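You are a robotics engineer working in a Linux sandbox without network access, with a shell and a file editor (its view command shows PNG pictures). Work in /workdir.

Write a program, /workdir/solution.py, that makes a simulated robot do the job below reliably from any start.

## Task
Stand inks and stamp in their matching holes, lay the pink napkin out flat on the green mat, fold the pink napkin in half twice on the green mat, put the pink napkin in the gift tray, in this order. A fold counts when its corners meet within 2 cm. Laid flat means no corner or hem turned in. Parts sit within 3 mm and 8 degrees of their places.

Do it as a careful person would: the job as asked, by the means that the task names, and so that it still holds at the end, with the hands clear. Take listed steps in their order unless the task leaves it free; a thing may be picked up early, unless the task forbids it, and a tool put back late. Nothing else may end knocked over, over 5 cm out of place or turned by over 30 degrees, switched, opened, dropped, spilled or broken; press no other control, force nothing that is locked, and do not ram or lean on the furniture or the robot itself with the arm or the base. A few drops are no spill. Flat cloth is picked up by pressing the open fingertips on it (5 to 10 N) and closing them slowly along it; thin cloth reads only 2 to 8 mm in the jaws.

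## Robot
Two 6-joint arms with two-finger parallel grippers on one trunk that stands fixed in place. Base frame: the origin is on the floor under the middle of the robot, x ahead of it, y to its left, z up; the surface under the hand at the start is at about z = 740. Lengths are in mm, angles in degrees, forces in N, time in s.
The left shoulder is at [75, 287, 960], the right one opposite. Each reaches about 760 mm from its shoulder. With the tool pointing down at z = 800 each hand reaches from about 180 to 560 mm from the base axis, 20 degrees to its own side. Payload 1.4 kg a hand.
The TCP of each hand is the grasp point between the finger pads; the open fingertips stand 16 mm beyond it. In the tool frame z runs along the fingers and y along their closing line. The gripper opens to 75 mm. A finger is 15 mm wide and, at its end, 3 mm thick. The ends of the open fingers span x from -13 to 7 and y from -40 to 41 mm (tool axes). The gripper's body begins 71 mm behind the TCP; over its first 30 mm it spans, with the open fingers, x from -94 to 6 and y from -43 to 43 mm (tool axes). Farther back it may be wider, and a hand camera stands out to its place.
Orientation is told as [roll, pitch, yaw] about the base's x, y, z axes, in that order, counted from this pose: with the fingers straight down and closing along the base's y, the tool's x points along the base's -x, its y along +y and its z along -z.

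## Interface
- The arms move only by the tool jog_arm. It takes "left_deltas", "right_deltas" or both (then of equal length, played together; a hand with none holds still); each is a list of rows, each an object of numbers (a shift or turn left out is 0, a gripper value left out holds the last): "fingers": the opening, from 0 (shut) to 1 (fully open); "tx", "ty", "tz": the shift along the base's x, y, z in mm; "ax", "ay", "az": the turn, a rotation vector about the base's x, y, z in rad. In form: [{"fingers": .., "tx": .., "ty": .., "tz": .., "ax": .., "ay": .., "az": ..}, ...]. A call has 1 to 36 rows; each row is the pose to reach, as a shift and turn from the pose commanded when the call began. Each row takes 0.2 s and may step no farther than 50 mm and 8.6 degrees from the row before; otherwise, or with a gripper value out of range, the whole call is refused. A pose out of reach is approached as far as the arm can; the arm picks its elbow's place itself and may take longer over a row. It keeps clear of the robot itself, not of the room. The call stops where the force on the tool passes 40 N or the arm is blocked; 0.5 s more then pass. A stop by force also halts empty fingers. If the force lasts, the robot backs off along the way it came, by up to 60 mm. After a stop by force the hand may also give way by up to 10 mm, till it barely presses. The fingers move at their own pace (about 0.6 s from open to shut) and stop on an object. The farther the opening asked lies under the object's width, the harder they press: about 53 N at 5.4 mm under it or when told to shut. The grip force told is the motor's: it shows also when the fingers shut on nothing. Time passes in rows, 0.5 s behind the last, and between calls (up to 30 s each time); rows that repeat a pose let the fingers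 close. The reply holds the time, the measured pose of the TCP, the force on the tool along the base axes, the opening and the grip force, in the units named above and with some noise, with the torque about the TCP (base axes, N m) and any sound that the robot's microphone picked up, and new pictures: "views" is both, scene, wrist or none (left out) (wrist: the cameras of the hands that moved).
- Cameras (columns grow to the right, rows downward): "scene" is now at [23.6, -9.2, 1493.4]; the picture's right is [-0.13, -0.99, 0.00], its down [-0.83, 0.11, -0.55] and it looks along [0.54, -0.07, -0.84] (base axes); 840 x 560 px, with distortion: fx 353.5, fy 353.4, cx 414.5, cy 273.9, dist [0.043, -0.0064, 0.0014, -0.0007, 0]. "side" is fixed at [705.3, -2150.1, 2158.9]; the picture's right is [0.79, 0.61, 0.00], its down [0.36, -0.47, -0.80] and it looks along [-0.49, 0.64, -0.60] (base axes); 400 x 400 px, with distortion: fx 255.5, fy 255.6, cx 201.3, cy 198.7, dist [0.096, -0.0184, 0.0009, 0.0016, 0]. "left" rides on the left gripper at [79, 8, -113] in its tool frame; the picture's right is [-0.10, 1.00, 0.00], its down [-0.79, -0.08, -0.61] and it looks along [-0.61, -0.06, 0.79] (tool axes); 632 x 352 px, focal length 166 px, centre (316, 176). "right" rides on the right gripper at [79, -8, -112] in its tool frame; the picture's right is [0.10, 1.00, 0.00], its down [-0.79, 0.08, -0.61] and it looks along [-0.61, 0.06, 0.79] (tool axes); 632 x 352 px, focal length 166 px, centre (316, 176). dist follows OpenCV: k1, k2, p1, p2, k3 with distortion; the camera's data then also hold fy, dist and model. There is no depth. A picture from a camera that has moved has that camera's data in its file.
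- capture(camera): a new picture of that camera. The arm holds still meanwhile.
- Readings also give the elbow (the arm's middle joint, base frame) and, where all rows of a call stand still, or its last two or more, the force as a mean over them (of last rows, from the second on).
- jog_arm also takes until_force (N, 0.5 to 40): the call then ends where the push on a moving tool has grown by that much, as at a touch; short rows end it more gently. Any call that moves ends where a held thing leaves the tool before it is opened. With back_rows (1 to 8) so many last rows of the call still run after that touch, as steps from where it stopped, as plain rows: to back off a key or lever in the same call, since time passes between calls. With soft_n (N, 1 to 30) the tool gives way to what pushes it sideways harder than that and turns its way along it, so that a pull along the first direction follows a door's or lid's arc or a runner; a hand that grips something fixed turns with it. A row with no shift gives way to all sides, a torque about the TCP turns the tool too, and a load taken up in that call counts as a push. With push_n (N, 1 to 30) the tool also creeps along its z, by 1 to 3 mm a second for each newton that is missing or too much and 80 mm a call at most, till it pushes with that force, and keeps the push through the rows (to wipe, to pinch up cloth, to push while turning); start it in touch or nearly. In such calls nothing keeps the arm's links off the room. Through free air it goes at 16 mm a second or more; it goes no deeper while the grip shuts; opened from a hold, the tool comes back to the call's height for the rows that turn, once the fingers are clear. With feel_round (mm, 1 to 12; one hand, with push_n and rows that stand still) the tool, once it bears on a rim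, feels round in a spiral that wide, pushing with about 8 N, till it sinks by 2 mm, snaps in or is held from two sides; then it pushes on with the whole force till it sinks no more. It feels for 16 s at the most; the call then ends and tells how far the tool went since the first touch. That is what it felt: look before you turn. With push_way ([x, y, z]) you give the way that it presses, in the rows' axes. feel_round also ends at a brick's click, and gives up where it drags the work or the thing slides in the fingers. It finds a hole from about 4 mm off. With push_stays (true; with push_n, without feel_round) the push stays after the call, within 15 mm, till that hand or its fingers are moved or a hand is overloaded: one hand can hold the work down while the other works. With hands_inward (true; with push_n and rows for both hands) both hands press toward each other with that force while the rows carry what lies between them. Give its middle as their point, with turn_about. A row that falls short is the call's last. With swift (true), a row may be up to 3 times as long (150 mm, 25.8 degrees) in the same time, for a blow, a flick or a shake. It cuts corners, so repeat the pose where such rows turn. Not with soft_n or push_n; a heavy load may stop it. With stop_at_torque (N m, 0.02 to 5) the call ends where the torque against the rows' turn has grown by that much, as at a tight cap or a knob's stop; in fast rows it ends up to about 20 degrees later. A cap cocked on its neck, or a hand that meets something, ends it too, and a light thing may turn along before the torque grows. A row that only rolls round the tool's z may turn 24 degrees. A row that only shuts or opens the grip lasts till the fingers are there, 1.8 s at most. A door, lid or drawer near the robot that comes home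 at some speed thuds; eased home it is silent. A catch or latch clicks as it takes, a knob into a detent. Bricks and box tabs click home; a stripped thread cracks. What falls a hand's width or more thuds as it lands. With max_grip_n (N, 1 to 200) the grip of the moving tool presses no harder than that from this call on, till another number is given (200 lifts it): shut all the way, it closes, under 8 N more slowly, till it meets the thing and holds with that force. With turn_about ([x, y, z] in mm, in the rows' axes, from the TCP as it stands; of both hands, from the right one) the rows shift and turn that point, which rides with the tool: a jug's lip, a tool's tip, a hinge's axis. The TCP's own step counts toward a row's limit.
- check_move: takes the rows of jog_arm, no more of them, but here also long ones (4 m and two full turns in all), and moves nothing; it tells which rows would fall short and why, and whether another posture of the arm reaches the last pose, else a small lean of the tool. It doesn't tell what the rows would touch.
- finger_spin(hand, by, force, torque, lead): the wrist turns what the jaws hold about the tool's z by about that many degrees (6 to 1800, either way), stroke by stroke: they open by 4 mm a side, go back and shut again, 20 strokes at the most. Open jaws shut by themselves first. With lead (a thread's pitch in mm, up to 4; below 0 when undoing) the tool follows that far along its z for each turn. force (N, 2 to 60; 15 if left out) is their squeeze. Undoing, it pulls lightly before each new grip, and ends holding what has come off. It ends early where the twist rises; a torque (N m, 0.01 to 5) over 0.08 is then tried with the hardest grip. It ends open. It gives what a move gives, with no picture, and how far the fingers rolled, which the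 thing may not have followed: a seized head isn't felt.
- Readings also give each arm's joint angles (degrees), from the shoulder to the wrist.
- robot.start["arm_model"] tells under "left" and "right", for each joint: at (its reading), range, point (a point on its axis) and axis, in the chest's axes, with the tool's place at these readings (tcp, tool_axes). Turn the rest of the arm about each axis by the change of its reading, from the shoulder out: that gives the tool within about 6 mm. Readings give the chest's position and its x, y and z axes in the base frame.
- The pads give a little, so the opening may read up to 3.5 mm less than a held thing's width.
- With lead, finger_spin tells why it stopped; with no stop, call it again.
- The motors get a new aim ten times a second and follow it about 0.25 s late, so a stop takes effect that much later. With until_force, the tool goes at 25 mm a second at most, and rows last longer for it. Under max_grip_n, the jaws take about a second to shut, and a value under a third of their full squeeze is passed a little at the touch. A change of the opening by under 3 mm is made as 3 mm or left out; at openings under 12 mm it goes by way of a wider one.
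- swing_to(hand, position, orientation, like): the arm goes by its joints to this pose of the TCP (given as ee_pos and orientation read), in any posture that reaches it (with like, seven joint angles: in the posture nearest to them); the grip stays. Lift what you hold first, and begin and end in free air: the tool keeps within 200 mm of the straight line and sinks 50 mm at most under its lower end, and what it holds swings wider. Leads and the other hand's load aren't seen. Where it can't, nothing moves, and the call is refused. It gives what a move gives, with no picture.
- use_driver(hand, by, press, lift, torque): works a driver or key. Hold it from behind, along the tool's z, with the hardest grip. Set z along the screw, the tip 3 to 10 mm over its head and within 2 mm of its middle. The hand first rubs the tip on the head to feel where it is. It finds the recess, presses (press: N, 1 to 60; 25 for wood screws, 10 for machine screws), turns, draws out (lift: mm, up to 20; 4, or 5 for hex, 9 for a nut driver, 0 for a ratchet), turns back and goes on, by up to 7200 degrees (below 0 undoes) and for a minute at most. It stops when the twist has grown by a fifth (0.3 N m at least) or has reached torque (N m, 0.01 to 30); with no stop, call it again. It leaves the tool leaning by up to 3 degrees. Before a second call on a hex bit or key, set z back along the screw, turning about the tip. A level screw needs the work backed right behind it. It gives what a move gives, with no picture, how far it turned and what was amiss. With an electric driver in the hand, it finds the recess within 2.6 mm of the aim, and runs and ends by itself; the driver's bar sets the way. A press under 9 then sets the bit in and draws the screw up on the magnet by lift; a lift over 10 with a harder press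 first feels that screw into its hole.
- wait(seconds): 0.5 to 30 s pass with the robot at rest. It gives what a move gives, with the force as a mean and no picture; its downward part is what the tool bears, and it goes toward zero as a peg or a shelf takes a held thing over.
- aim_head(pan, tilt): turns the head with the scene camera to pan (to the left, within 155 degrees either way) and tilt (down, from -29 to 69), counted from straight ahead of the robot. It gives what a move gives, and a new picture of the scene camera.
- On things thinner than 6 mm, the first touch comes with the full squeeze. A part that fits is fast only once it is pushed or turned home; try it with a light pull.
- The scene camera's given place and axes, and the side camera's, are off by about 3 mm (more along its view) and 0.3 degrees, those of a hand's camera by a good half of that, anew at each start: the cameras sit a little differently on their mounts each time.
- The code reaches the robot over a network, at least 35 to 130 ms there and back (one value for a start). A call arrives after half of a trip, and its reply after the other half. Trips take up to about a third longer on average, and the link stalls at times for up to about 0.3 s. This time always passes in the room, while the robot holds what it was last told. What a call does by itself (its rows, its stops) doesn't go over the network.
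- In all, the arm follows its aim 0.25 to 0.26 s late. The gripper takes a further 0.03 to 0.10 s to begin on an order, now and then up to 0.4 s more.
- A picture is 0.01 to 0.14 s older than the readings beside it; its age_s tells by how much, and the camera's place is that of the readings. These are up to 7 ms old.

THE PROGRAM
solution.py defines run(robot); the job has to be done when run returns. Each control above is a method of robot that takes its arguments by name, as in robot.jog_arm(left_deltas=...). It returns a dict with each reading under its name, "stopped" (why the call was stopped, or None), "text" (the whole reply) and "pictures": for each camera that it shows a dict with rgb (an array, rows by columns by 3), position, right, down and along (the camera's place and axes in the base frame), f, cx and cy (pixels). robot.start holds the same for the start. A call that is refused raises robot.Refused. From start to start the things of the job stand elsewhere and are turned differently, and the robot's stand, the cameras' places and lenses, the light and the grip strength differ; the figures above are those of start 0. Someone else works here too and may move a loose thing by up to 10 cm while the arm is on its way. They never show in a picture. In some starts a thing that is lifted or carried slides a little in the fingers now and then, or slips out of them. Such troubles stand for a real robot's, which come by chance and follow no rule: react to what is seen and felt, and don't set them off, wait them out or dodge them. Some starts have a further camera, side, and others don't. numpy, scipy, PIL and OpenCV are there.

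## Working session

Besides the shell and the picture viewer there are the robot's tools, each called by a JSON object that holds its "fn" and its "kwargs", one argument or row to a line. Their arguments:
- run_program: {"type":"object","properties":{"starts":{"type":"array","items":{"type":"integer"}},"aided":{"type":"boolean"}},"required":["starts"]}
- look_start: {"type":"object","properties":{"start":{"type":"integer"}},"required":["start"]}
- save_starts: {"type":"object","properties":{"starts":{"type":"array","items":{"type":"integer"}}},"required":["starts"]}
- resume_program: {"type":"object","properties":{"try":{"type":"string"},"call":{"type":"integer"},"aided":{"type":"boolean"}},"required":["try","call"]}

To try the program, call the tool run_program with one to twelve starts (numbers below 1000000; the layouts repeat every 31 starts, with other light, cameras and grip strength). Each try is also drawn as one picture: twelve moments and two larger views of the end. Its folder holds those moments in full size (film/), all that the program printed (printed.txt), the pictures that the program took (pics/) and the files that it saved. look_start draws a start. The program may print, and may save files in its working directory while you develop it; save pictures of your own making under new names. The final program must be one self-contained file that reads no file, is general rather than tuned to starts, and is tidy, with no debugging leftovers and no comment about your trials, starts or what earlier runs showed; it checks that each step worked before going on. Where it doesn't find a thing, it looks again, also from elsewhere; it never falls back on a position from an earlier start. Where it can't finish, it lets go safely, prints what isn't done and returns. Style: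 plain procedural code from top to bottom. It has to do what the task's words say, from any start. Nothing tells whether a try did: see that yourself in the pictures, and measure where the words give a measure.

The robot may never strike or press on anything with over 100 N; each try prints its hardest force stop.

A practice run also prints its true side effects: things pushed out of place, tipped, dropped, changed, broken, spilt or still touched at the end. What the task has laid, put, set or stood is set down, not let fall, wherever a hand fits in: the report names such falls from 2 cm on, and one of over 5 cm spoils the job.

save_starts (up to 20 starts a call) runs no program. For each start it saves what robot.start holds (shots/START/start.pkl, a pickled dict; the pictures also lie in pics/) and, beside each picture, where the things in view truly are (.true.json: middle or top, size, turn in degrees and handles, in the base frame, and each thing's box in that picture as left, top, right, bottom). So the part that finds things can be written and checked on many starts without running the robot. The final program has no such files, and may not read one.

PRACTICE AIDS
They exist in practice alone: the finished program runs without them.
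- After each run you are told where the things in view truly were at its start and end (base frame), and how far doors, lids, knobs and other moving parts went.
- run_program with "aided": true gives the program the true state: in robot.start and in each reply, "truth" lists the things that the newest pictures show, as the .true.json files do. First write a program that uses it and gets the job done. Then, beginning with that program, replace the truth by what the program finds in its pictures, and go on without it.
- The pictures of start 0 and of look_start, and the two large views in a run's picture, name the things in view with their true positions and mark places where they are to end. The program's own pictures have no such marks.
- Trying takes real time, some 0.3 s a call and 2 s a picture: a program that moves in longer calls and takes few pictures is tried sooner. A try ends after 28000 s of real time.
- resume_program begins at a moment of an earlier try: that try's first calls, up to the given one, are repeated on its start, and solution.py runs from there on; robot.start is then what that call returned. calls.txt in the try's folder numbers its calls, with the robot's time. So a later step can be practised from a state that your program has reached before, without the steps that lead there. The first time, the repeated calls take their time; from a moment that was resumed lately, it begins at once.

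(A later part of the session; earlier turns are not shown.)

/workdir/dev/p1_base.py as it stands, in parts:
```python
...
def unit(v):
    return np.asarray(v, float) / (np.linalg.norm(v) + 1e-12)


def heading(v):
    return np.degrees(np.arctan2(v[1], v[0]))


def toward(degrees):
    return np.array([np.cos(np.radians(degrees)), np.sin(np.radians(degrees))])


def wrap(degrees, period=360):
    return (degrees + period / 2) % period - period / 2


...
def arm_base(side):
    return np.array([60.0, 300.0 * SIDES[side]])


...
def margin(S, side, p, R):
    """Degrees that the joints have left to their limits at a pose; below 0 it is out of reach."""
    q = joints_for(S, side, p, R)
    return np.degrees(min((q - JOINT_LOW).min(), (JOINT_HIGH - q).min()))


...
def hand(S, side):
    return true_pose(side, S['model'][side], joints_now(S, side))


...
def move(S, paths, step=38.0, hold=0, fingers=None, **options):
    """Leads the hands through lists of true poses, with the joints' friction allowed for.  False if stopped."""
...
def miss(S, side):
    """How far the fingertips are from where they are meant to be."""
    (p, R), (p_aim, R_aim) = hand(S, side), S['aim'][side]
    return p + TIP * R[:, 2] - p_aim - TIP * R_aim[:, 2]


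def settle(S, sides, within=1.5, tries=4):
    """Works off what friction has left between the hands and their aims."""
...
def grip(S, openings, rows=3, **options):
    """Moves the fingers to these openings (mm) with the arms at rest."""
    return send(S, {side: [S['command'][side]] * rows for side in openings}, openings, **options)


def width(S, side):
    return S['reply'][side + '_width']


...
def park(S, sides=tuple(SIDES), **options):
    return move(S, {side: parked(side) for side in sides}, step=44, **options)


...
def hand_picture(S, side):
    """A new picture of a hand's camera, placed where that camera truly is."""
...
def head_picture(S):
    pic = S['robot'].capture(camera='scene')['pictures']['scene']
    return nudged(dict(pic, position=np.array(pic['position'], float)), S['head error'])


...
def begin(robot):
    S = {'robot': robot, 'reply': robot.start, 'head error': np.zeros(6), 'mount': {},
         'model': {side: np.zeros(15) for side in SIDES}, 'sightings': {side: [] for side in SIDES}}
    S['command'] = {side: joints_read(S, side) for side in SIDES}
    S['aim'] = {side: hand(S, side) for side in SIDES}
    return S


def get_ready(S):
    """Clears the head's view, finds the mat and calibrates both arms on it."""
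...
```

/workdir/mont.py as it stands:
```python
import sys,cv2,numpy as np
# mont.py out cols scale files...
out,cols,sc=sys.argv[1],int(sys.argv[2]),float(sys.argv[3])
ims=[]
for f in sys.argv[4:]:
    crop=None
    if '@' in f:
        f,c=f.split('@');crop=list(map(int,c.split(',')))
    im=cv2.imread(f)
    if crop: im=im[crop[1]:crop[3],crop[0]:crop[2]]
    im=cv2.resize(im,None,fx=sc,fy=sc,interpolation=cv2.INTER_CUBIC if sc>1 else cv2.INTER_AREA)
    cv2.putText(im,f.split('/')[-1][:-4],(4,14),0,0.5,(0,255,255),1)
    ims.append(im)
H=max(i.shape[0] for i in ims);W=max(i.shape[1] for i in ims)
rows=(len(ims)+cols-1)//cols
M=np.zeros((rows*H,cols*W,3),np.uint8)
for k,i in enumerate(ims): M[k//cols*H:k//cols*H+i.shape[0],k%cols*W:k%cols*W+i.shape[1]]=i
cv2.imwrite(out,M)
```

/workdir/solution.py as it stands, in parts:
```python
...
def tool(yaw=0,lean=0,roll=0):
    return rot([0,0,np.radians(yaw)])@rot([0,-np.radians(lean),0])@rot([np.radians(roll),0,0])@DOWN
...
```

```bash
cd /workdir/dev; cat > harness.py <<'E'

# ---- development harness
import pickle, base64, zlib, time
np.set_printoptions(precision=1, suppress=True, linewidth=200)
DEV = {'calls': 0, 'truth': {}, 'n': 0, 'T0': time.time()}
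class Wrap:
    def __init__(self, robot):
        self.r = robot; self.start = robot.start; self.Refused = robot.Refused; self.note(robot.start)
    def note(self, rep):
        for t in rep.get('truth', []) or []:
            DEV['truth'][t['name'] + ('_top' if 'top' in t else '')] = t
        if 't' in rep: DEV['t'] = rep['t']
    def __getattr__(self, name):
        def call(**k):
            DEV['calls'] += 1
            rep = getattr(self.r, name)(**k); self.note(rep)
            if 'leant' in rep['text']: print('LEANT', [l for l in rep['text'].split('\n') if 'leant' in l])
            return rep
        return call
def nap():
    t = DEV['truth']['pink napkin']; return np.array(t['own_corners'])
def say(*a):
    print('[%d %.0fs r%.0f]' % (DEV['calls'], DEV.get('t', 0), time.time() - DEV['T0']), *a)
def naplog(tag):
    t = DEV['truth'].get('pink napkin')
    if t: say(tag, 'open', t['lies_open'], 'top', t['top_z'], np.array(t['own_corners']).astype(int).tolist(), {k: v for k, v in t.items() if k not in ('name', 'centre', 'corners', 'top_z', 'own_corners', 'lies_open', 'box')} or '')
def keep(S, pic, tag=''):
    DEV['n'] += 1
    pickle.dump((pic, dict(DEV['truth']), {s: hand(S, s) for s in SIDES}, {s: width(S, s) for s in SIDES}, S.get('mat')), open('p%03d_%s_%s.pkl' % (DEV['calls'], pic.get('side', 'head'), tag), 'wb'))
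    return pic
def checkpoint(S, tag):
    d = {k: v for k, v in S.items() if k not in ('robot', 'reply')}
    pickle.dump((d, DEV['calls'], DEV['truth']), open('ck_%s.pkl' % tag, 'wb')); say('checkpoint', tag)
def restore(robot):
    d, DEV['calls'], DEV['truth'] = pickle.loads(zlib.decompress(base64.b64decode(RESUME)))
    robot = Wrap(robot)
    S = dict(d, robot=robot, reply=robot.start)
    if 't' not in robot.start:
        S['reply'] = robot.wait(seconds=0.5)
    return S
RESUME = None
E
cat > build.py <<'E'
import sys,base64,zlib,pickle,glob
# build.py exp.py [checkpoint.pkl]
s=''.join(open(f).read() for f in sorted(glob.glob('/workdir/dev/p[0-9]_*.py')))
if sys.argv[1]=='final':
    s+=open('/workdir/dev/main.py').read()
else:
    s+=open('/workdir/dev/harness.py').read()
    if len(sys.argv)>2:
        b=open(sys.argv[2],'rb').read()
        s+='RESUME = %r\n'%base64.b64encode(zlib.compress(b)).decode()
        print('resume at call',pickle.loads(b)[1])
    s+=open('/workdir/dev/'+sys.argv[1]).read()
compile(s,'solution.py','exec')
open('/workdir/solution.py','w').write(s)
E
cat > exp2.py <<'E'
def run(robot):
    S=begin(Wrap(robot))
    get_ready(S)
    for side in SIDES: say(side,len(S['sightings'][side]),S['model'][side])
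    checkpoint(S,'ready')
    keep(S,head_picture(S));naplog('start')
    off=S['mat'][:2]-DEV['truth']['green mat_top']['top'][:2]
    c=nap()[2][:2]+off;mid=np.array(DEV['truth']['pink napkin']['centre'][:2])
    d=unit(mid-c);g=c+22*d
    side='right';b=heading(g-arm_base(side))
    for lean in range(10,60,3):
        R=tool(b,lean)
        if margin(S,side,at(g,790),R)>10: break
    say('lean',lean,b,heading(d))
    tip=lambda z:(at(g,z)-TIP*R[:,2],R)
    move(S,{side:[tip(900),tip(790)]},fingers={side:30},hold=1)
    say(miss(S,side));settle(S,[side]);say(miss(S,side))
    keep(S,hand_picture(S,side))
    move(S,{side:tip(750)},step=15,hold=1);say(miss(S,side));settle(S,[side]);say(miss(S,side),S['reply']['right_force'])
    keep(S,hand_picture(S,side))
    for z in (742,736,730,724):
        move(S,{side:tip(z)},step=15,hold=2);say(z,miss(S,side)+[0,0,z],S['reply']['right_force'])
    keep(S,hand_picture(S,side))
    grip(S,{side:np.linspace(26,0,8)},rows=8);say(width(S,side),miss(S,side)+[0,0,z],S['reply']['right_force'])
    keep(S,hand_picture(S,side))
    move(S,{side:tip(790)},step=15,hold=1);say(width(S,side))
    keep(S,hand_picture(S,side));naplog('lifted')
    move(S,{side:[tip(950),(np.array([430,-90,1190.]),tool(30,75))]},step=30,hold=4);say(width(S,side))
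    keep(S,hand_picture(S,side));keep(S,head_picture(S));naplog('high')
    checkpoint(S,'high')
    move(S,{'left':(np.array([330,130,1000.]),tool(-50,35))},hold=1)
    keep(S,hand_picture(S,'left'));naplog('high')
E
python3 build.py exp2.py
```

```text
(no output)
```

{"fn": "run_program", "kwargs": {
  "starts": [2],
  "aided": true
}}

```text
start 2: the program ran to its end; ended at 88 s after 54 calls; force stops 0; side effects: none; picture: runs/004_start2/film.png
truly, at the start (base frame, mm): gift tray middle [388.0, 220.0, 754.0], turned -149.0 degrees; blue ink bottle middle [219.0, -226.0, 769.0], turned 35.0 degrees; red ink bottle middle [311.0, -356.0, 769.0], turned 108.0 degrees; yellow ink bottle middle [404.0, -383.0, 769.0], turned -34.0 degrees; green ink bottle middle [259.0, -396.0, 769.0], turned 0.0 degrees; snowflake stamp middle [424.0, -454.0, 767.0], turned 18.0 degrees; pink napkin middle [561.0, -326.0, 756.0], its own corners [[530.0, -233.0, 744.0], [513.0, -313.0, 741.0], [552.0, -492.0, 741.0], [644.0, -270.0, 741.0]], 32% lying open; green mat top [425.0, -100.0, 742.0], turned -90.0 degrees; gift tray top [405.0, 194.0, 746.0], turned -149.0 degrees
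truly, at the end (base frame, mm): gift tray middle [388.0, 220.0, 754.0], turned -149.0 degrees; blue ink bottle middle [219.0, -226.0, 769.0], turned 35.0 degrees; red ink bottle middle [311.0, -356.0, 769.0], turned 108.0 degrees; yellow ink bottle middle [404.0, -383.0, 769.0], turned -34.0 degrees; green ink bottle middle [259.0, -396.0, 769.0], turned 0.0 degrees; snowflake stamp middle [424.0, -454.0, 767.0], turned 18.0 degrees; pink napkin middle [562.0, -330.0, 755.0], its own corners [[530.0, -233.0, 744.0], [513.0, -313.0, 741.0], [545.0, -497.0, 741.0], [644.0, -270.0, 741.0]], 34% lying open; green mat top [425.0, -100.0, 742.0], turned -90.0 degrees; gift tray top [405.0, 194.0, 746.0], turned -149.0 degrees
[28 53s r41] left 6 [-0.5 -0.5  0.  -1.3  2.5  2.4 -8.6 -2.4 -3.5 -1.1  1.  -1.4 -0.  -0.3 -0.1]
[28 53s r41] right 6 [  0.8   0.4  -0.5  -2.5  -2.3   2.4 -11.1   3.4   1.1   0.4   0.2  -4.9  -0.2  -0.2  -0. ]
[28 53s r41] checkpoint ready
[29 53s r43] start open 0.32 top 792.0 [[530, -233, 744], [513, -313, 741], [552, -492, 741], [644, -270, 741]] 
[29 53s r43] lean 13 -19.018725352330808 86.81837727039452
[30 57s r45] [ 1.8 -3.7 11.3]
[34 60s r48] [-2.1  0.2 -3.5]
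[36 63s r50] [ 0.7 -1.4  4.2]
[39 66s r54] [ 1.1 -0.2  0.6] [-7.9, 2.9, 0.2]
[41 68s r56] 742 [  0.8   1.4 744. ] [1.1, -1.2, 3.1]
[42 69s r58] 736 [ -0.1   0.5 741.7] [-2.5, 0.5, 6.2]
[43 70s r63] 730 [ -0.3   0.2 741.2] [2.5, -2.1, 8.4]
[44 71s r66] 724 [  0.1   1.3 741. ] [1.1, -1.8, 10.7]
[46 75s r77] 0.0 [  6.    1.6 741.3] [-15.1, 6.2, 9.4]
[48 77s r83] 0.0
[49 78s r84] lifted open 0.34 top 791.0 [[530, -233, 744], [513, -313, 741], [545, -497, 741], [644, -270, 741]] 
[50 84s r88] 0.0
[52 85s r90] high open 0.34 top 791.0 [[530, -233, 744], [513, -313, 741], [545, -497, 741], [644, -270, 741]] 
[52 85s r90] checkpoint high
[54 88s r93] high open 0.34 top 791.0 [[530, -233, 744], [513, -313, 741], [545, -497, 741], [644, -270, 741]]
```

```bash
cd /workdir; R=$(ls -dt runs/*/ | head -1); echo $R; cat $R/printed.txt; ls $R
```

```text
runs/004_start2/
[28 53s r41] left 6 [-0.5 -0.5  0.  -1.3  2.5  2.4 -8.6 -2.4 -3.5 -1.1  1.  -1.4 -0.  -0.3 -0.1]
[28 53s r41] right 6 [  0.8   0.4  -0.5  -2.5  -2.3   2.4 -11.1   3.4   1.1   0.4   0.2  -4.9  -0.2  -0.2  -0. ]
[28 53s r41] checkpoint ready
[29 53s r43] start open 0.32 top 792.0 [[530, -233, 744], [513, -313, 741], [552, -492, 741], [644, -270, 741]] 
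[29 53s r43] lean 13 -19.018725352330808 86.81837727039452
[30 57s r45] [ 1.8 -3.7 11.3]
[34 60s r48] [-2.1  0.2 -3.5]
[36 63s r50] [ 0.7 -1.4  4.2]
[39 66s r54] [ 1.1 -0.2  0.6] [-7.9, 2.9, 0.2]
[41 68s r56] 742 [  0.8   1.4 744. ] [1.1, -1.2, 3.1]
[42 69s r58] 736 [ -0.1   0.5 741.7] [-2.5, 0.5, 6.2]
[43 70s r63] 730 [ -0.3   0.2 741.2] [2.5, -2.1, 8.4]
[44 71s r66] 724 [  0.1   1.3 741. ] [1.1, -1.8, 10.7]
[46 75s r77] 0.0 [  6.    1.6 741.3] [-15.1, 6.2, 9.4]
[48 77s r83] 0.0
[49 78s r84] lifted open 0.34 top 791.0 [[530, -233, 744], [513, -313, 741], [545, -497, 741], [644, -270, 741]] 
[50 84s r88] 0.0
[52 85s r90] high open 0.34 top 791.0 [[530, -233, 744], [513, -313, 741], [545, -497, 741], [644, -270, 741]] 
[52 85s r90] checkpoint high
[54 88s r93] high open 0.34 top 791.0 [[530, -233, 744], [513, -313, 741], [545, -497, 741], [644, -270, 741]] 
calls.txt
ck_high.pkl
ck_ready.pkl
film
film.png
p029_head_.pkl
p035_right_.pkl
p040_right_.pkl
p045_right_.pkl
p047_right_.pkl
p049_right_.pkl
p051_right_.pkl
p052_head_.pkl
p054_left_.pkl
pics
printed.txt
solution.py
```

```bash
cd /workdir; P=runs/004_start2/pics; ls $P | grep png | tr '\n' ' '; cat > dev/pk.py <<'E'
# pk.py out cols scale crop files...   montage of kept pictures
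import sys,pickle,cv2,numpy as np
out,cols,sc=sys.argv[1],int(sys.argv[2]),float(sys.argv[3])
crop=None if sys.argv[4]=='-' else list(map(int,sys.argv[4].split(',')))
ims=[]
for f in sys.argv[5:]:
    pic=pickle.load(open(f,'rb'))[0];im=pic['rgb'][:,:,::-1]
    if 'side' in pic:
        if crop: im=im[crop[1]:crop[3],crop[0]:crop[2]]
        s=sc
    else:
        im=im[90:430,200:660];s=sc*((crop[3]-crop[1]) if crop else 352)/340
    im=cv2.resize(im,None,fx=s,fy=s,interpolation=cv2.INTER_CUBIC if s>1 else cv2.INTER_AREA)
    cv2.putText(im,f.split('/')[-1][:-4],(4,14),0,0.5,(0,255,255),1);ims.append(im)
H=max(i.shape[0] for i in ims);W=max(i.shape[1] for i in ims)
M=np.zeros(((len(ims)+cols-1)//cols*H,cols*W,3),np.uint8)
for k,i in enumerate(ims): M[k//cols*H:k//cols*H+i.shape[0],k%cols*W:k%cols*W+i.shape[1]]=i
cv2.imwrite(out,M)
E
R=runs/004_start2; python3 dev/pk.py pics/a.png 3 2.2 200,60,430,220 $R/p035* $R/p040* $R/p045* $R/p047* $R/p049* $R/p029*; python3 mont.py pics/b.png 1 1 $P/031_scene.png $P/030_scene.png 2>/dev/null
```

```text
000_left.png 000_right.png 000_scene.png 000_side.png 002_scene.png 004_left.png 007_left.png 009_left.png 012_left.png 014_left.png 017_left.png 021_right.png 023_right.png 026_right.png 028_right.png 031_right.png 033_right.png 036_scene.png 043_right.png 049_right.png 055_right.png 058_right.png 060_right.png 063_right.png 064_scene.png 066_left.png 
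```

View /workdir/pics/a.png

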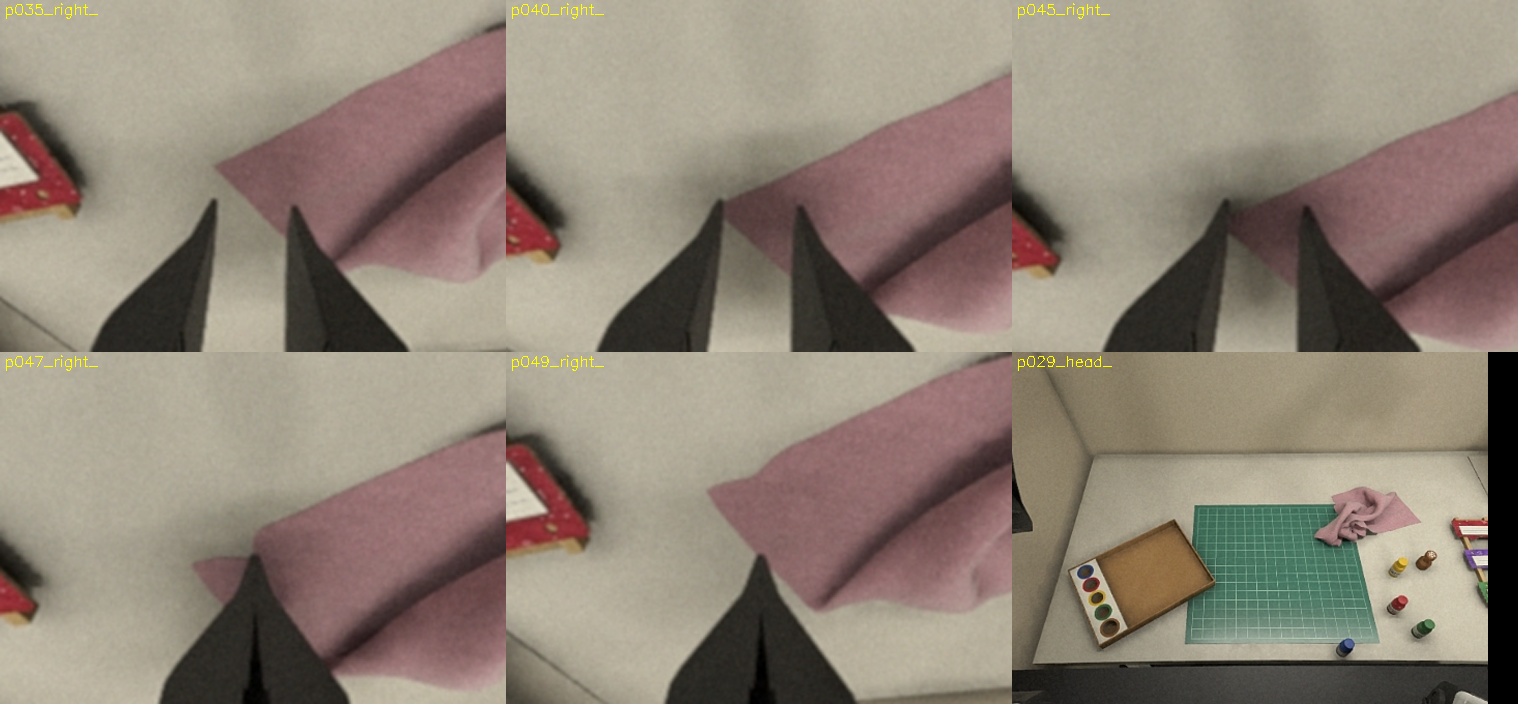

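```bash
cd /workdir/dev; cat > explib.py <<'E'
def tipat(xy,z,R): return at(xy,z)-TIP*R[:,2],R
def orient(S,side,xy,closing,z=790,minlean=8,need=10):
    b=heading(np.asarray(xy)-arm_base(side))
    yaw=b+wrap(closing+90-b,180)
    for lean in range(minlean,60,2):
        R=tool(yaw,lean)
        if margin(S,side,at(xy,z),R)>need: break
    return R,yaw,lean
def pinch(S,T,opening,depth=14,rows=6,z0=742,**k):
    move(S,{s:tipat(g,z0+35,R) for s,(g,R) in T.items()},fingers={s:opening for s in T},hold=1)
    move(S,{s:tipat(g,z0+10,R) for s,(g,R) in T.items()},step=15,hold=1);settle(S,list(T),2,2)
    move(S,{s:tipat(g,z0-depth,R) for s,(g,R) in T.items()},step=10,hold=2)
    f=[S['reply'][s+'_force'][2] for s in T];m=[miss(S,s)+[0,0,z0-depth] for s in T]
    grip(S,{s:np.linspace(opening,0,rows+1)[1:] for s in T},rows=rows,**k)
    say('pinch force',f,m,'width',[width(S,s) for s in T],[miss(S,s)+[0,0,z0-depth] for s in T])
def corners(S): return nap()[:,:2]+S['mat'][:2]-DEV['truth']['green mat_top']['top'][:2]
E
cat > exp3.py <<'E'
def run(robot):
    S=restore(robot)
    side='right'
    keep(S,head_picture(S))
    first=True
    for opening,inset,turn in [(40,32,0),(30,28,0),(36,30,90),(24,22,90),(30,24,45),(50,40,0)]:
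        c=corners(S)[2];d=toward(78);g=c+inset*d
        R,yaw,lean=orient(S,side,g,78+turn if turn!=90 else 78+70)
        say('try',opening,inset,turn,yaw,lean)
        if first: move(S,{side:tipat(g,900,R)});first=False
        pinch(S,{side:(g,R)},opening,z0=741)
        keep(S,hand_picture(S,side),'a')
        move(S,{side:tipat(g,790,R)},step=15,hold=1);say(width(S,side))
        keep(S,hand_picture(S,side),'b');naplog('lifted')
        move(S,{side:tipat(g-8*d,746,R)},step=15,hold=1)
        grip(S,{side:opening})
        move(S,{side:tipat(g-8*d,790,R)},step=15,hold=1)
        keep(S,hand_picture(S,side),'c');naplog('released')
E
sed -i "s#s+=open('/workdir/dev/harness.py').read()#s+=open('/workdir/dev/harness.py').read()+open('/workdir/dev/explib.py').read()#" build.py; python3 build.py exp3.py ../runs/004_start2/ck_ready.pkl
```

```text
resume at call 28
```

{"fn": "resume_program", "kwargs": {
  "try": "004_start2",
  "call": 28,
  "aided": true
}}

```text
start 2: the program ran to its end; ended at 163 s after 79 calls; force stops 0; side effects: none; picture: runs/005_start2/film.png
truly, at the start (base frame, mm): gift tray middle [388.0, 220.0, 754.0], turned -149.0 degrees; blue ink bottle middle [219.0, -226.0, 769.0], turned 35.0 degrees; red ink bottle middle [311.0, -356.0, 769.0], turned 108.0 degrees; yellow ink bottle middle [404.0, -383.0, 769.0], turned -34.0 degrees; green ink bottle middle [259.0, -396.0, 769.0], turned 0.0 degrees; snowflake stamp middle [424.0, -454.0, 767.0], turned 18.0 degrees; pink napkin middle [561.0, -326.0, 756.0], its own corners [[530.0, -233.0, 744.0], [513.0, -313.0, 741.0], [552.0, -492.0, 741.0], [644.0, -270.0, 741.0]], 32% lying open; green mat top [425.0, -100.0, 742.0], turned -90.0 degrees; gift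 tray top [405.0, 194.0, 746.0], turned -149.0 degrees
truly, at the end (base frame, mm): gift tray middle [388.0, 220.0, 754.0], turned -149.0 degrees; blue ink bottle middle [219.0, -226.0, 769.0], turned 35.0 degrees; red ink bottle middle [311.0, -356.0, 769.0], turned 108.0 degrees; yellow ink bottle middle [404.0, -383.0, 769.0], turned -34.0 degrees; green ink bottle middle [259.0, -396.0, 769.0], turned 0.0 degrees; snowflake stamp middle [424.0, -454.0, 767.0], turned 18.0 degrees; pink napkin middle [549.0, -360.0, 753.0], its own corners [[528.0, -233.0, 743.0], [507.0, -324.0, 745.0], [502.0, -543.0, 741.0], [665.0, -305.0, 741.0]], 43% lying open; green mat top [425.0, -100.0, 742.0], turned -90.0 degrees; gift tray top [405.0, 194.0, 746.0], turned -149.0 degrees; red album page middle [519.0, -615.0, 755.0], turned -91.0 degrees; purple album page middle [433.0, -615.0, 755.0], turned -88.0 degrees; ribbed drying rest middle [435.0, -615.0, 746.0], turned -90.0 degrees; green album page middle [347.0, -615.0, 755.0], turned -87.0 degrees; teal album page middle [519.0, -753.0, 755.0], turned -93.0 degrees; album front cover middle [436.0, -753.0, 756.0], turned -92.0 degrees; ribbed drying rest middle [435.0, -753.0, 746.0], turned -90.0 degrees
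[29 53s r31] try 40 32 0 -12.000000000000004 14
[36 64s r45] pinch force [9.8] [array([  1.2,  -0.2, 741.4])] width [1.5] [array([  6.4,   1.8, 741.5])]
[38 67s r55] 1.5
[39 68s r60] lifted open 0.35 top 807.0 [[530, -234, 743], [511, -315, 741], [556, -487, 791], [644, -271, 741]] 
[43 72s r76] released open 0.37 top 791.0 [[530, -234, 743], [511, -315, 741], [543, -509, 751], [643, -269, 741]] 
[43 72s r76] try 30 28 0 -12.000000000000004 14
[48 80s r90] pinch force [9.4] [array([  0.4,  -0.8, 741.6])] width [1.1] [array([  4.9,  -4. , 741.6])]
[50 83s r104] 1.1
[51 84s r108] lifted open 0.38 top 807.0 [[530, -234, 743], [508, -317, 741], [541, -496, 807], [645, -272, 741]] 
[55 89s r125] released open 0.39 top 789.0 [[530, -234, 743], [507, -317, 741], [532, -523, 755], [646, -274, 741]] 
[55 89s r125] try 36 30 90 57.99999999999997 16
[61 99s r138] pinch force [9.8] [array([  0.6,   0.5, 741.6])] width [1.8] [array([  7.3,  -2.3, 741.4])]
[63 101s r145] 1.8
[64 102s r147] lifted open 0.37 top 807.0 [[530, -234, 743], [508, -319, 743], [517, -514, 785], [654, -284, 741]] 
[68 107s r156] released open 0.4 top 789.0 [[530, -234, 743], [508, -319, 743], [525, -530, 741], [656, -287, 741]] 
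[68 107s r156] try 24 22 90 57.99999999999997 14
[74 120s r173] pinch force [8.5] [array([  1.2,  -1.1, 741.5])] width [1.8] [array([  7.3,  -4.4, 741.4])]
[76 122s r178] 1.8
[77 123s r180] lifted open 0.38 top 811.0 [[529, -233, 743], [508, -321, 744], [521, -527, 799], [657, -290, 741]] 
[81 128s r188] released open 0.4 top 788.0 [[530, -233, 743], [508, -321, 744], [512, -532, 741], [659, -292, 741]] 
[81 128s r188] try 30 24 45 32.999999999999986 8
[87 136s r199] pinch force [10.2] [array([ -2. ,   1.5, 740.7])] width [1.5] [array([  3.6,  -5.4, 740.6])]
[89 139s r206] 1.5
[90 140s r208] lifted open 0.38 top 803.0 [[530, -233, 743], [508, -321, 744], [505, -516, 777], [662, -298, 741]] 
[94 145s r217] released open 0.41 top 788.0 [[530, -233, 743], [508, -321, 744], [506, -535, 741], [663, -299, 741]] 
[94 145s r217] try 50 40 0 -11.999999999999986 8
[100 155s r238] pinch force [9.7] [array([  2.6,  -0.5, 740.6])] width [1.8] [array([  3.3,  -1. , 740.8])]
[102 157s r246] 1.8
[103 158s r248] lifted open 0.41 top 802.0 [[528, -233, 743], [507, -325, 746], [503, -510, 771], [664, -303, 741]] 
[107 163s r260] released open 0.43 top 788.0 [[528, -233, 743], [507, -324, 745], [502, -543, 741], [665, -305, 741]]
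```

```bash
cd /workdir; R=runs/005_start2; python3 dev/pk.py pics/a.png 6 1.4 220,70,410,220 $R/p*right*
```

```text
(no output)
```

View /workdir/pics/a.png

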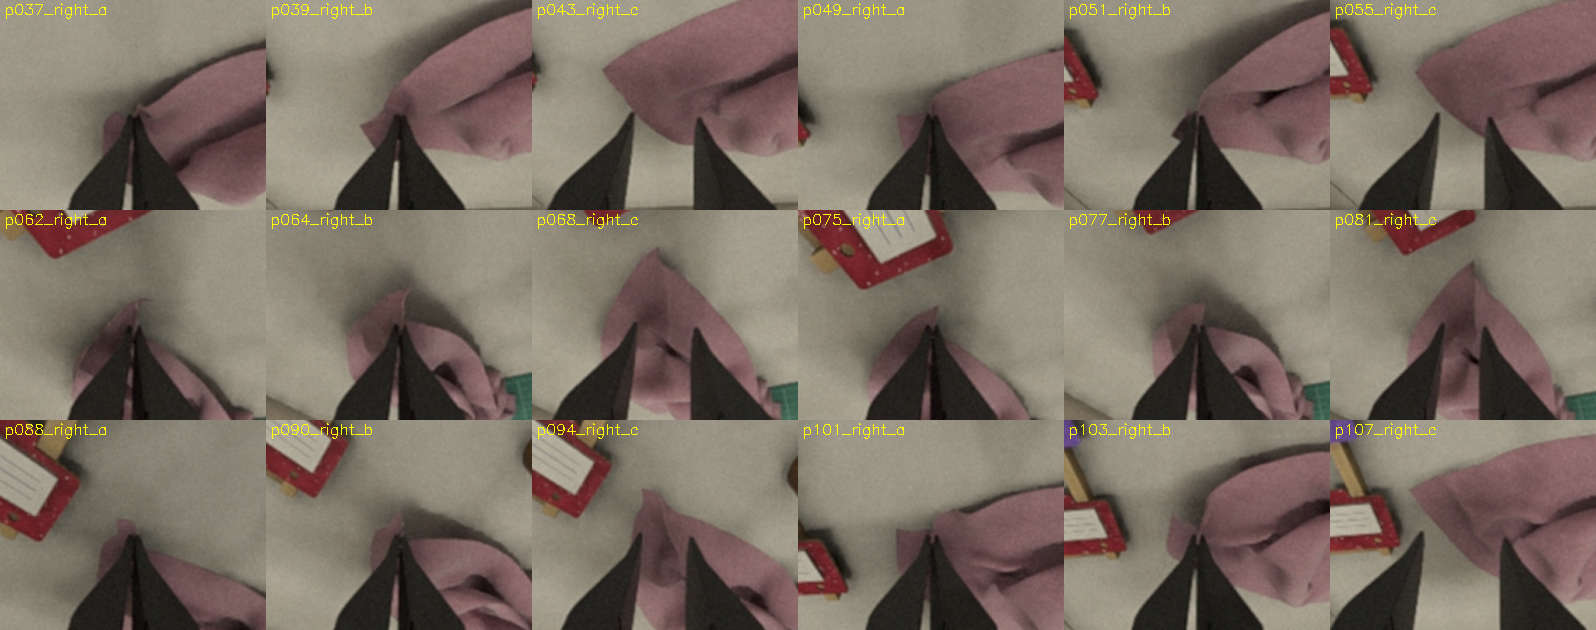

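```bash
cd /workdir/dev; cat > exp4.py <<'E'
def run(robot):
    S=restore(robot)
    side='right'
    c=corners(S)[2];d=toward(78);g=c+24*d
    R,yaw,lean=orient(S,side,g,78+45)
    move(S,{side:tipat(g,900,R)})
    pinch(S,{side:(g,R)},28,z0=741)
    m=S['mat'][:2]
    move(S,{side:[tipat(g,850,R),tipat(g+[0,130],1020,tool(20,45)),tipat(m+[90,-60],1200,tool(20,70))]},step=35,hold=3);say(width(S,side))
    keep(S,hand_picture(S,side));keep(S,head_picture(S));naplog('high')
    checkpoint(S,'high')
    move(S,{'left':(np.array([330,160,1020.]),tool(-55,30))},hold=1)
    keep(S,hand_picture(S,'left'));naplog('high')
    park(S,['left'])
    move(S,{side:[tipat(m+[110,110],1200,tool(40,70)),tipat(m+[100,100],1130,tool(40,60)),tipat(m+[-60,-100],850,tool(40,30)),tipat(m+[-150,-210],760,tool(40,20))]},step=30,hold=1)
    keep(S,hand_picture(S,side));keep(S,head_picture(S));naplog('laid')
    checkpoint(S,'laid')
E
python3 build.py exp4.py ../runs/004_start2/ck_ready.pkl
```

```text
resume at call 28
```

{"fn": "resume_program", "kwargs": {
  "try": "004_start2",
  "call": 28,
  "aided": true
}}

```text
start 2: the program ran to its end; ended at 88 s after 17 calls; force stops 0; side effects: none; picture: runs/006_start2/film.png
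truly, at the start (base frame, mm): gift tray middle [388.0, 220.0, 754.0], turned -149.0 degrees; blue ink bottle middle [219.0, -226.0, 769.0], turned 35.0 degrees; red ink bottle middle [311.0, -356.0, 769.0], turned 108.0 degrees; yellow ink bottle middle [404.0, -383.0, 769.0], turned -34.0 degrees; green ink bottle middle [259.0, -396.0, 769.0], turned 0.0 degrees; snowflake stamp middle [424.0, -454.0, 767.0], turned 18.0 degrees; pink napkin middle [561.0, -326.0, 756.0], its own corners [[530.0, -233.0, 744.0], [513.0, -313.0, 741.0], [552.0, -492.0, 741.0], [644.0, -270.0, 741.0]], 32% lying open; green mat top [425.0, -100.0, 742.0], turned -90.0 degrees; gift tray top [405.0, 194.0, 746.0], turned -149.0 degrees
truly, at the end (base frame, mm): gift tray middle [388.0, 220.0, 754.0], turned -149.0 degrees; blue ink bottle middle [219.0, -226.0, 769.0], turned 35.0 degrees; red ink bottle middle [311.0, -356.0, 769.0], turned 108.0 degrees; yellow ink bottle middle [404.0, -383.0, 769.0], turned -34.0 degrees; green ink bottle middle [259.0, -396.0, 769.0], turned 0.0 degrees; snowflake stamp middle [424.0, -454.0, 767.0], turned 18.0 degrees; pink napkin middle [562.0, -327.0, 756.0], its own corners [[530.0, -233.0, 744.0], [513.0, -313.0, 741.0], [551.0, -491.0, 746.0], [644.0, -270.0, 741.0]], 33% lying open; green mat top [425.0, -100.0, 742.0], turned -90.0 degrees; gift tray top [405.0, 194.0, 746.0], turned -149.0 degrees; green album page middle [347.0, -615.0, 755.0], turned -87.0 degrees; purple album page middle [433.0, -615.0, 755.0], turned -88.0 degrees; ribbed drying rest middle [435.0, -615.0, 746.0], turned -90.0 degrees; red album page middle [519.0, -615.0, 755.0], turned -91.0 degrees
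[35 69s r26] pinch force [9.2] [array([  0.4,  -0.6, 741.7])] width [2.0] [array([  5.7,  -2.8, 741.5])]
stopped: stopped in row 4 (right hand): the held thing left the tool; the commanded pose is now the measured one
[36 71s r30] 0.0
[38 72s r32] high open 0.33 top 792.0 [[530, -233, 744], [513, -313, 741], [551, -491, 746], [644, -270, 741]] 
[38 72s r32] checkpoint high
[40 75s r35] high open 0.33 top 792.0 [[530, -233, 744], [513, -313, 741], [551, -491, 746], [644, -270, 741]] 
[45 88s r48] laid open 0.33 top 792.0 [[530, -233, 744], [513, -313, 741], [551, -491, 746], [644, -270, 741]] 
[45 88s r48] checkpoint laid
```

```bash
cd /workdir; R=$(ls -dt runs/*/ | head -1); python3 dev/pk.py pics/a.png 3 1 - $R/p0*.pkl
```

```text
(no output)
```

View /workdir/pics/a.png

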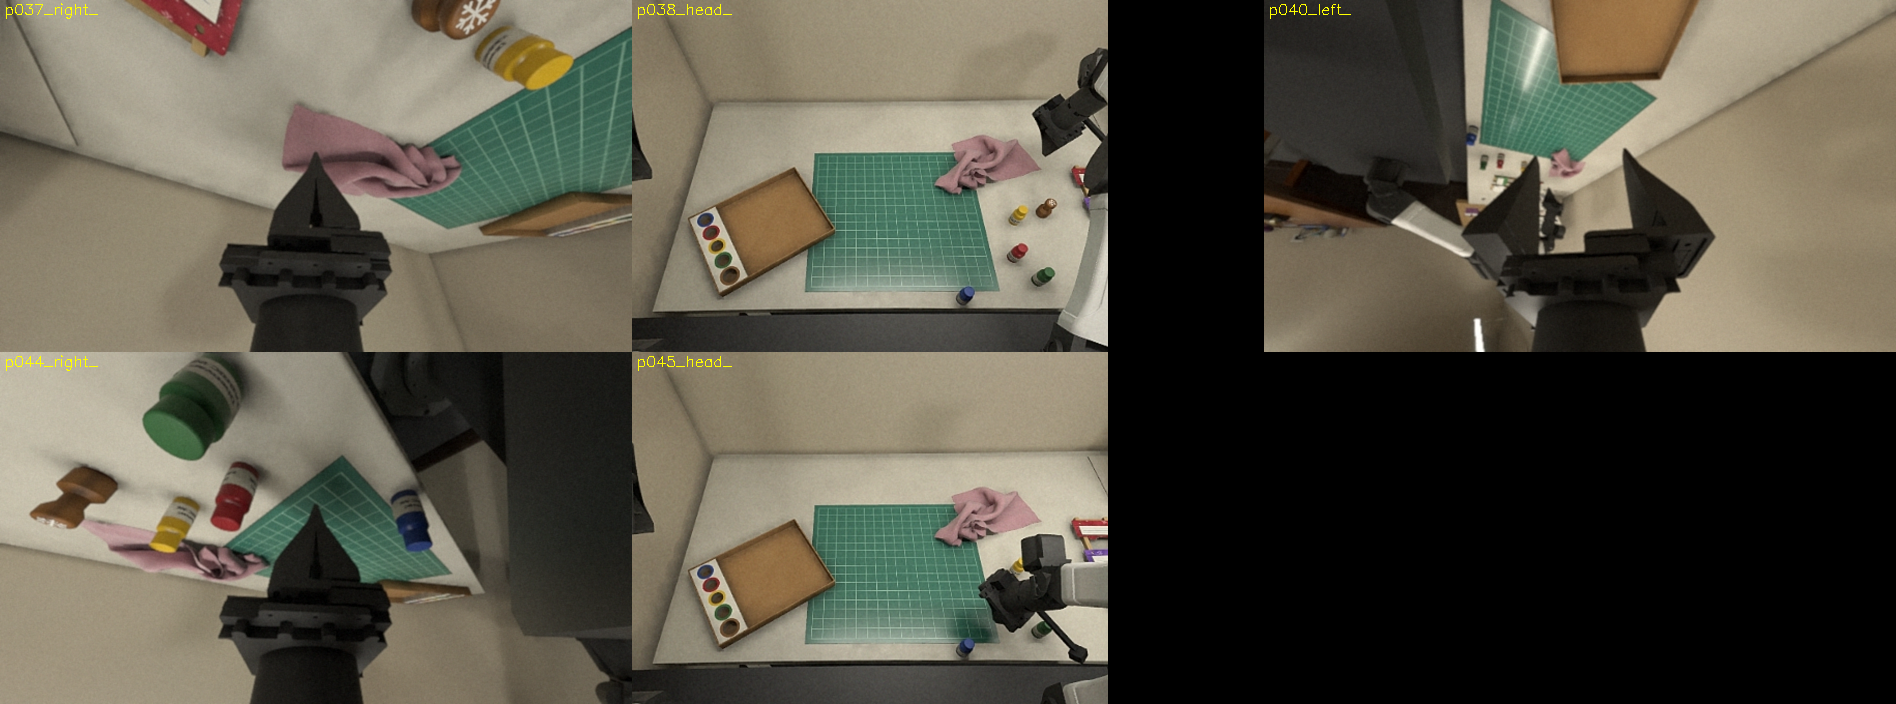

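```bash
cd /workdir/dev; python3 - <<'E'
s=open('exp4.py').read()
s=s.replace("g=c+24*d","g=c+34*d").replace("78+45","78").replace(",28,z0=741)",",42,z0=741)\n    move(S,{side:tipat(g,770,R)},step=12);say(width(S,side))")
open('exp4.py','w').write(s)
E
python3 build.py exp4.py ../runs/004_start2/ck_ready.pkl
```

```text
resume at call 28
```

{"fn": "resume_program", "kwargs": {
  "try": "004_start2",
  "call": 28,
  "aided": true
}}

```text
start 2: the program ran to its end; ended at 84 s after 17 calls; force stops 0; side effects: kit napkin is still touched; picture: runs/007_start2/film.png
truly, at the start (base frame, mm): gift tray middle [388.0, 220.0, 754.0], turned -149.0 degrees; blue ink bottle middle [219.0, -226.0, 769.0], turned 35.0 degrees; red ink bottle middle [311.0, -356.0, 769.0], turned 108.0 degrees; yellow ink bottle middle [404.0, -383.0, 769.0], turned -34.0 degrees; green ink bottle middle [259.0, -396.0, 769.0], turned 0.0 degrees; snowflake stamp middle [424.0, -454.0, 767.0], turned 18.0 degrees; pink napkin middle [561.0, -326.0, 756.0], its own corners [[530.0, -233.0, 744.0], [513.0, -313.0, 741.0], [552.0, -492.0, 741.0], [644.0, -270.0, 741.0]], 32% lying open; green mat top [425.0, -100.0, 742.0], turned -90.0 degrees; gift tray top [405.0, 194.0, 746.0], turned -149.0 degrees
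truly, at the end (base frame, mm): gift tray middle [388.0, 220.0, 754.0], turned -149.0 degrees; blue ink bottle middle [219.0, -226.0, 769.0], turned 35.0 degrees; red ink bottle middle [311.0, -356.0, 769.0], turned 108.0 degrees; yellow ink bottle middle [404.0, -383.0, 769.0], turned -34.0 degrees; green ink bottle middle [259.0, -396.0, 769.0], turned 0.0 degrees; snowflake stamp middle [424.0, -454.0, 767.0], turned 18.0 degrees; pink napkin middle [365.0, -138.0, 748.0], its own corners [[430.0, 64.0, 743.0], [442.0, -166.0, 743.0], [276.0, -319.0, 746.0], [426.0, -62.0, 753.0]], 43% lying open; green mat top [425.0, -100.0, 742.0], turned -90.0 degrees; gift tray top [405.0, 194.0, 746.0], turned -149.0 degrees; green album page middle [347.0, -615.0, 755.0], turned -87.0 degrees; purple album page middle [433.0, -615.0, 755.0], turned -88.0 degrees; ribbed drying rest middle [435.0, -615.0, 746.0], turned -90.0 degrees; red album page middle [519.0, -615.0, 755.0], turned -91.0 degrees
[35 64s r16] pinch force [9.9] [array([  1.6,  -0.9, 741.4])] width [1.1] [array([  6.1,   1.2, 741.5])]
[36 66s r20] 1.1
[37 70s r30] 1.1
[39 71s r34] high open 0.1 top 1192.0 [[504, -113, 782], [552, -234, 934], [509, -187, 1178], [547, -108, 897]] 
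[39 71s r34] checkpoint high
[41 74s r39] high open 0.1 top 1193.0 [[510, -133, 781], [562, -230, 936], [510, -187, 1179], [538, -107, 897]] 
[45 84s r59] laid open 0.43 top 772.0 [[430, 64, 743], [442, -166, 743], [276, -319, 746], [426, -62, 753]] 
[45 84s r59] checkpoint laid
```

```bash
cd /workdir; R=$(ls -dt runs/*/ | head -1); python3 dev/pk.py pics/a.png 3 1 60,0,570,352 $R/p0*.pkl
```

```text
(no output)
```

View /workdir/pics/a.png

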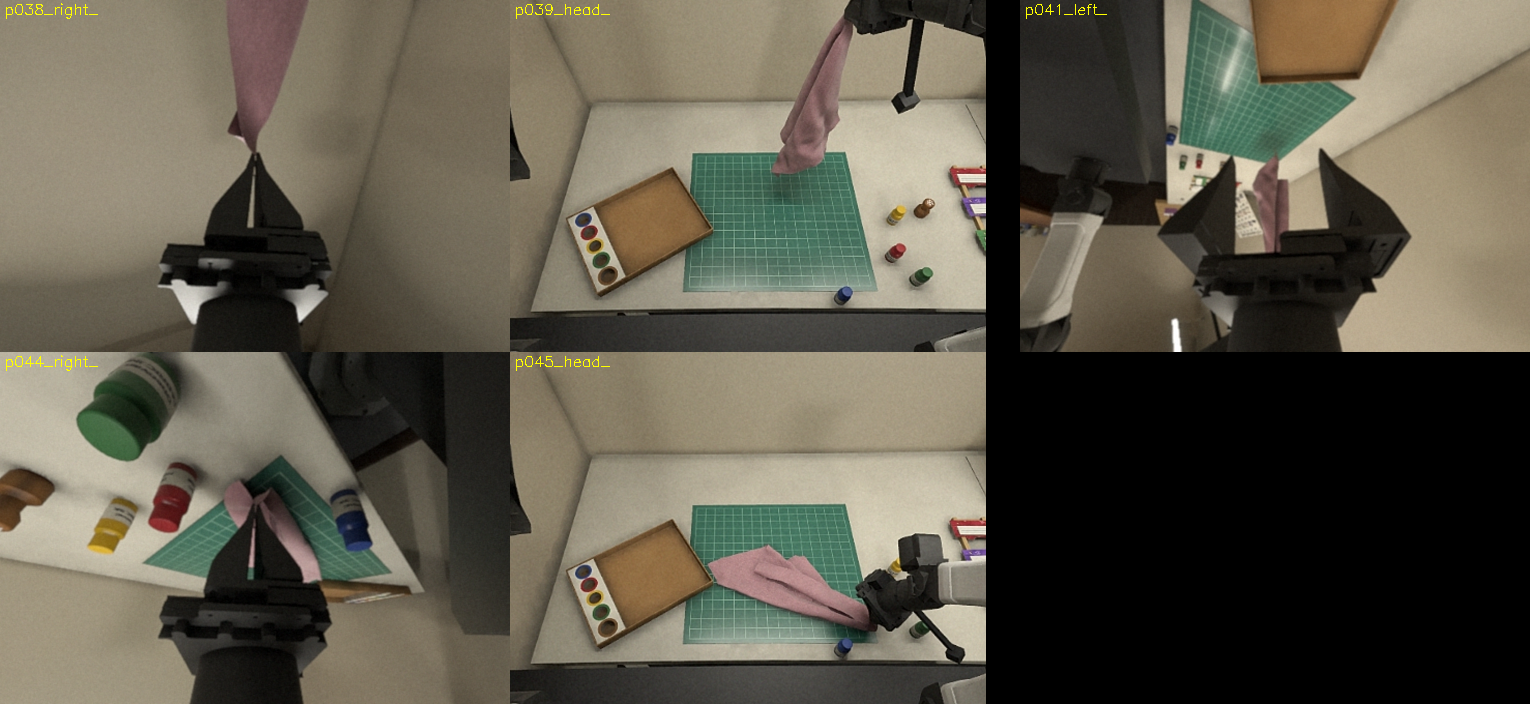

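```bash
cd /workdir/dev; cat > exp5.py <<'E'
def run(robot):
    S=restore(robot)
    m=S['mat'][:2]
    side='left'
    C=corners(S);c=C[3];d=unit(C[2]-c)
    g=c+unit(C[2]-c)*30+unit(C[1]-c)*0
    R,yaw,lean=orient(S,side,g,heading(d))
    say(yaw,lean)
    move(S,{side:[tipat(g+[0,100],950,R),tipat(g,830,R)]},fingers={side:40},hold=1)
    keep(S,hand_picture(S,side))
    pinch(S,{side:(g,R)},40,z0=746)
    keep(S,hand_picture(S,side))
    move(S,{side:tipat(g,780,R)},step=12);say(width(S,side))
    keep(S,hand_picture(S,side));naplog('l')
    c0=m+[0,-30]
    def both(x,z,half,lean): return {s:tipat(c0+[x,SIDES[s]*half],z,tool(0,lean)) for s in SIDES}
    def path(L,**k): return move(S,{s:[both(*a)[s] for a in L] for s in SIDES},**k)
    path([(-40,900,100,25),(60,1090,110,50)],step=30,hold=2)
    keep(S,head_picture(S));naplog('up')
    for half in (115,120,125,130,135):
        path([(60,1090,half,50)],hold=2);say(half,[(hand(S,s)[0]-at(c0,0),S['reply'][s+'_force'],width(S,s)) for s in SIDES])
    keep(S,head_picture(S));naplog('taut')
    checkpoint(S,'taut')
    path([(170,1090,130,55),(170,1040,130,50),(130,1000,130,45),(-100,790,130,20),(-135,752,130,15)],step=30,hold=2)
    keep(S,head_picture(S));naplog('down')
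    path([(-135,745,130,15)],hold=1)
    grip(S,{s:40 for s in SIDES})
    path([(-135,800,130,15)],step=20)
    for s in SIDES: keep(S,hand_picture(S,s))
    park(S);keep(S,head_picture(S));naplog('flat');checkpoint(S,'flat')
E
python3 build.py exp5.py ../runs/007_start2/ck_laid.pkl
```

```text
resume at call 45
```

{"fn": "resume_program", "kwargs": {
  "try": "007_start2",
  "call": 45,
  "aided": true
}}

```text
start 2: the program ran to its end; ended at 127 s after 28 calls; force stops 0; side effects: none; picture: runs/008_start2/film.png
truly, at the start (base frame, mm): gift tray middle [388.0, 220.0, 754.0], turned -149.0 degrees; blue ink bottle middle [219.0, -226.0, 769.0], turned 35.0 degrees; red ink bottle middle [311.0, -356.0, 769.0], turned 108.0 degrees; yellow ink bottle middle [404.0, -383.0, 769.0], turned -34.0 degrees; green ink bottle middle [259.0, -396.0, 769.0], turned 0.0 degrees; snowflake stamp middle [424.0, -454.0, 767.0], turned 18.0 degrees; pink napkin middle [561.0, -326.0, 756.0], its own corners [[530.0, -233.0, 744.0], [513.0, -313.0, 741.0], [552.0, -492.0, 741.0], [644.0, -270.0, 741.0]], 32% lying open; green mat top [425.0, -100.0, 742.0], turned -90.0 degrees; gift tray top [405.0, 194.0, 746.0], turned -149.0 degrees
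truly, at the end (base frame, mm): gift tray middle [388.0, 220.0, 754.0], turned -149.0 degrees; blue ink bottle middle [219.0, -226.0, 769.0], turned 35.0 degrees; red ink bottle middle [311.0, -356.0, 769.0], turned 108.0 degrees; yellow ink bottle middle [404.0, -383.0, 769.0], turned -34.0 degrees; green ink bottle middle [259.0, -396.0, 769.0], turned 0.0 degrees; snowflake stamp middle [424.0, -454.0, 767.0], turned 18.0 degrees; pink napkin middle [374.0, -96.0, 746.0], its own corners [[509.0, 74.0, 747.0], [509.0, -228.0, 743.0], [278.0, -241.0, 744.0], [299.0, 36.0, 743.0]], 76% lying open; green mat top [425.0, -100.0, 742.0], turned -90.0 degrees; gift tray top [405.0, 194.0, 746.0], turned -149.0 degrees
[45 84s r63] -30.270296809972322 12
[53 102s r108] pinch force [8.4] [array([ -0.6,   2.1, 743.4])] width [2.4] [array([  0.2,  -1.5, 743.8])]
[55 104s r117] 2.4
[56 105s r119] l open 0.41 top 800.0 [[431, 62, 743], [442, -170, 743], [281, -311, 742], [417, -79, 772]] 
[58 109s r133] up open 0.17 top 1109.0 [[590, 11, 933], [470, -187, 843], [480, -234, 1073], [489, -16, 1081]] 
[59 110s r136] 115 [(array([  46.7,  110.5, 1083.9]), [6.8, -8.2, 4.4], 2.4), (array([  56. ,  -96.9, 1106.8]), [6.1, 2.9, 4.7], 1.1)]
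[60 111s r140] 120 [(array([  44.4,  118.5, 1093.5]), [9.5, -11.8, 6.7], 2.4), (array([  57.2, -103.8, 1106.8]), [5.2, 3.2, 3.8], 1.1)]
[61 112s r143] 125 [(array([  46.1,  122.9, 1100.1]), [9.0, -11.6, 7.6], 2.4), (array([  57.7, -108.1, 1106.4]), [5.6, 2.6, 4.9], 1.1)]
[62 113s r145] 130 [(array([  45.7,  125.6, 1100. ]), [9.6, -11.6, 7.1], 2.4), (array([  58.3, -113.6, 1106.2]), [7.8, 3.1, 5.6], 1.1)]
[63 115s r148] 135 [(array([  45.6,  132.5, 1095.1]), [8.7, -11.2, 7.9], 2.4), (array([  58. , -118.3, 1105.8]), [7.7, 3.1, 5.2], 1.1)]
[64 115s r150] taut open 0.16 top 1109.0 [[564, 82, 933], [477, -187, 846], [480, -248, 1069], [490, 12, 1081]] 
[64 115s r150] checkpoint taut
[66 120s r163] down open 0.73 top 773.0 [[509, 74, 747], [509, -228, 743], [276, -239, 750], [297, 17, 747]] 
[73 127s r176] flat open 0.76 top 771.0 [[509, 74, 747], [509, -228, 743], [278, -241, 744], [299, 36, 743]] 
[73 127s r176] checkpoint flat
```

```bash
cd /workdir; R=$(ls -dt runs/*/ | head -1); python3 dev/pk.py pics/a.png 3 1 60,0,570,352 $R/p0*.pkl
```

```text
(no output)
```

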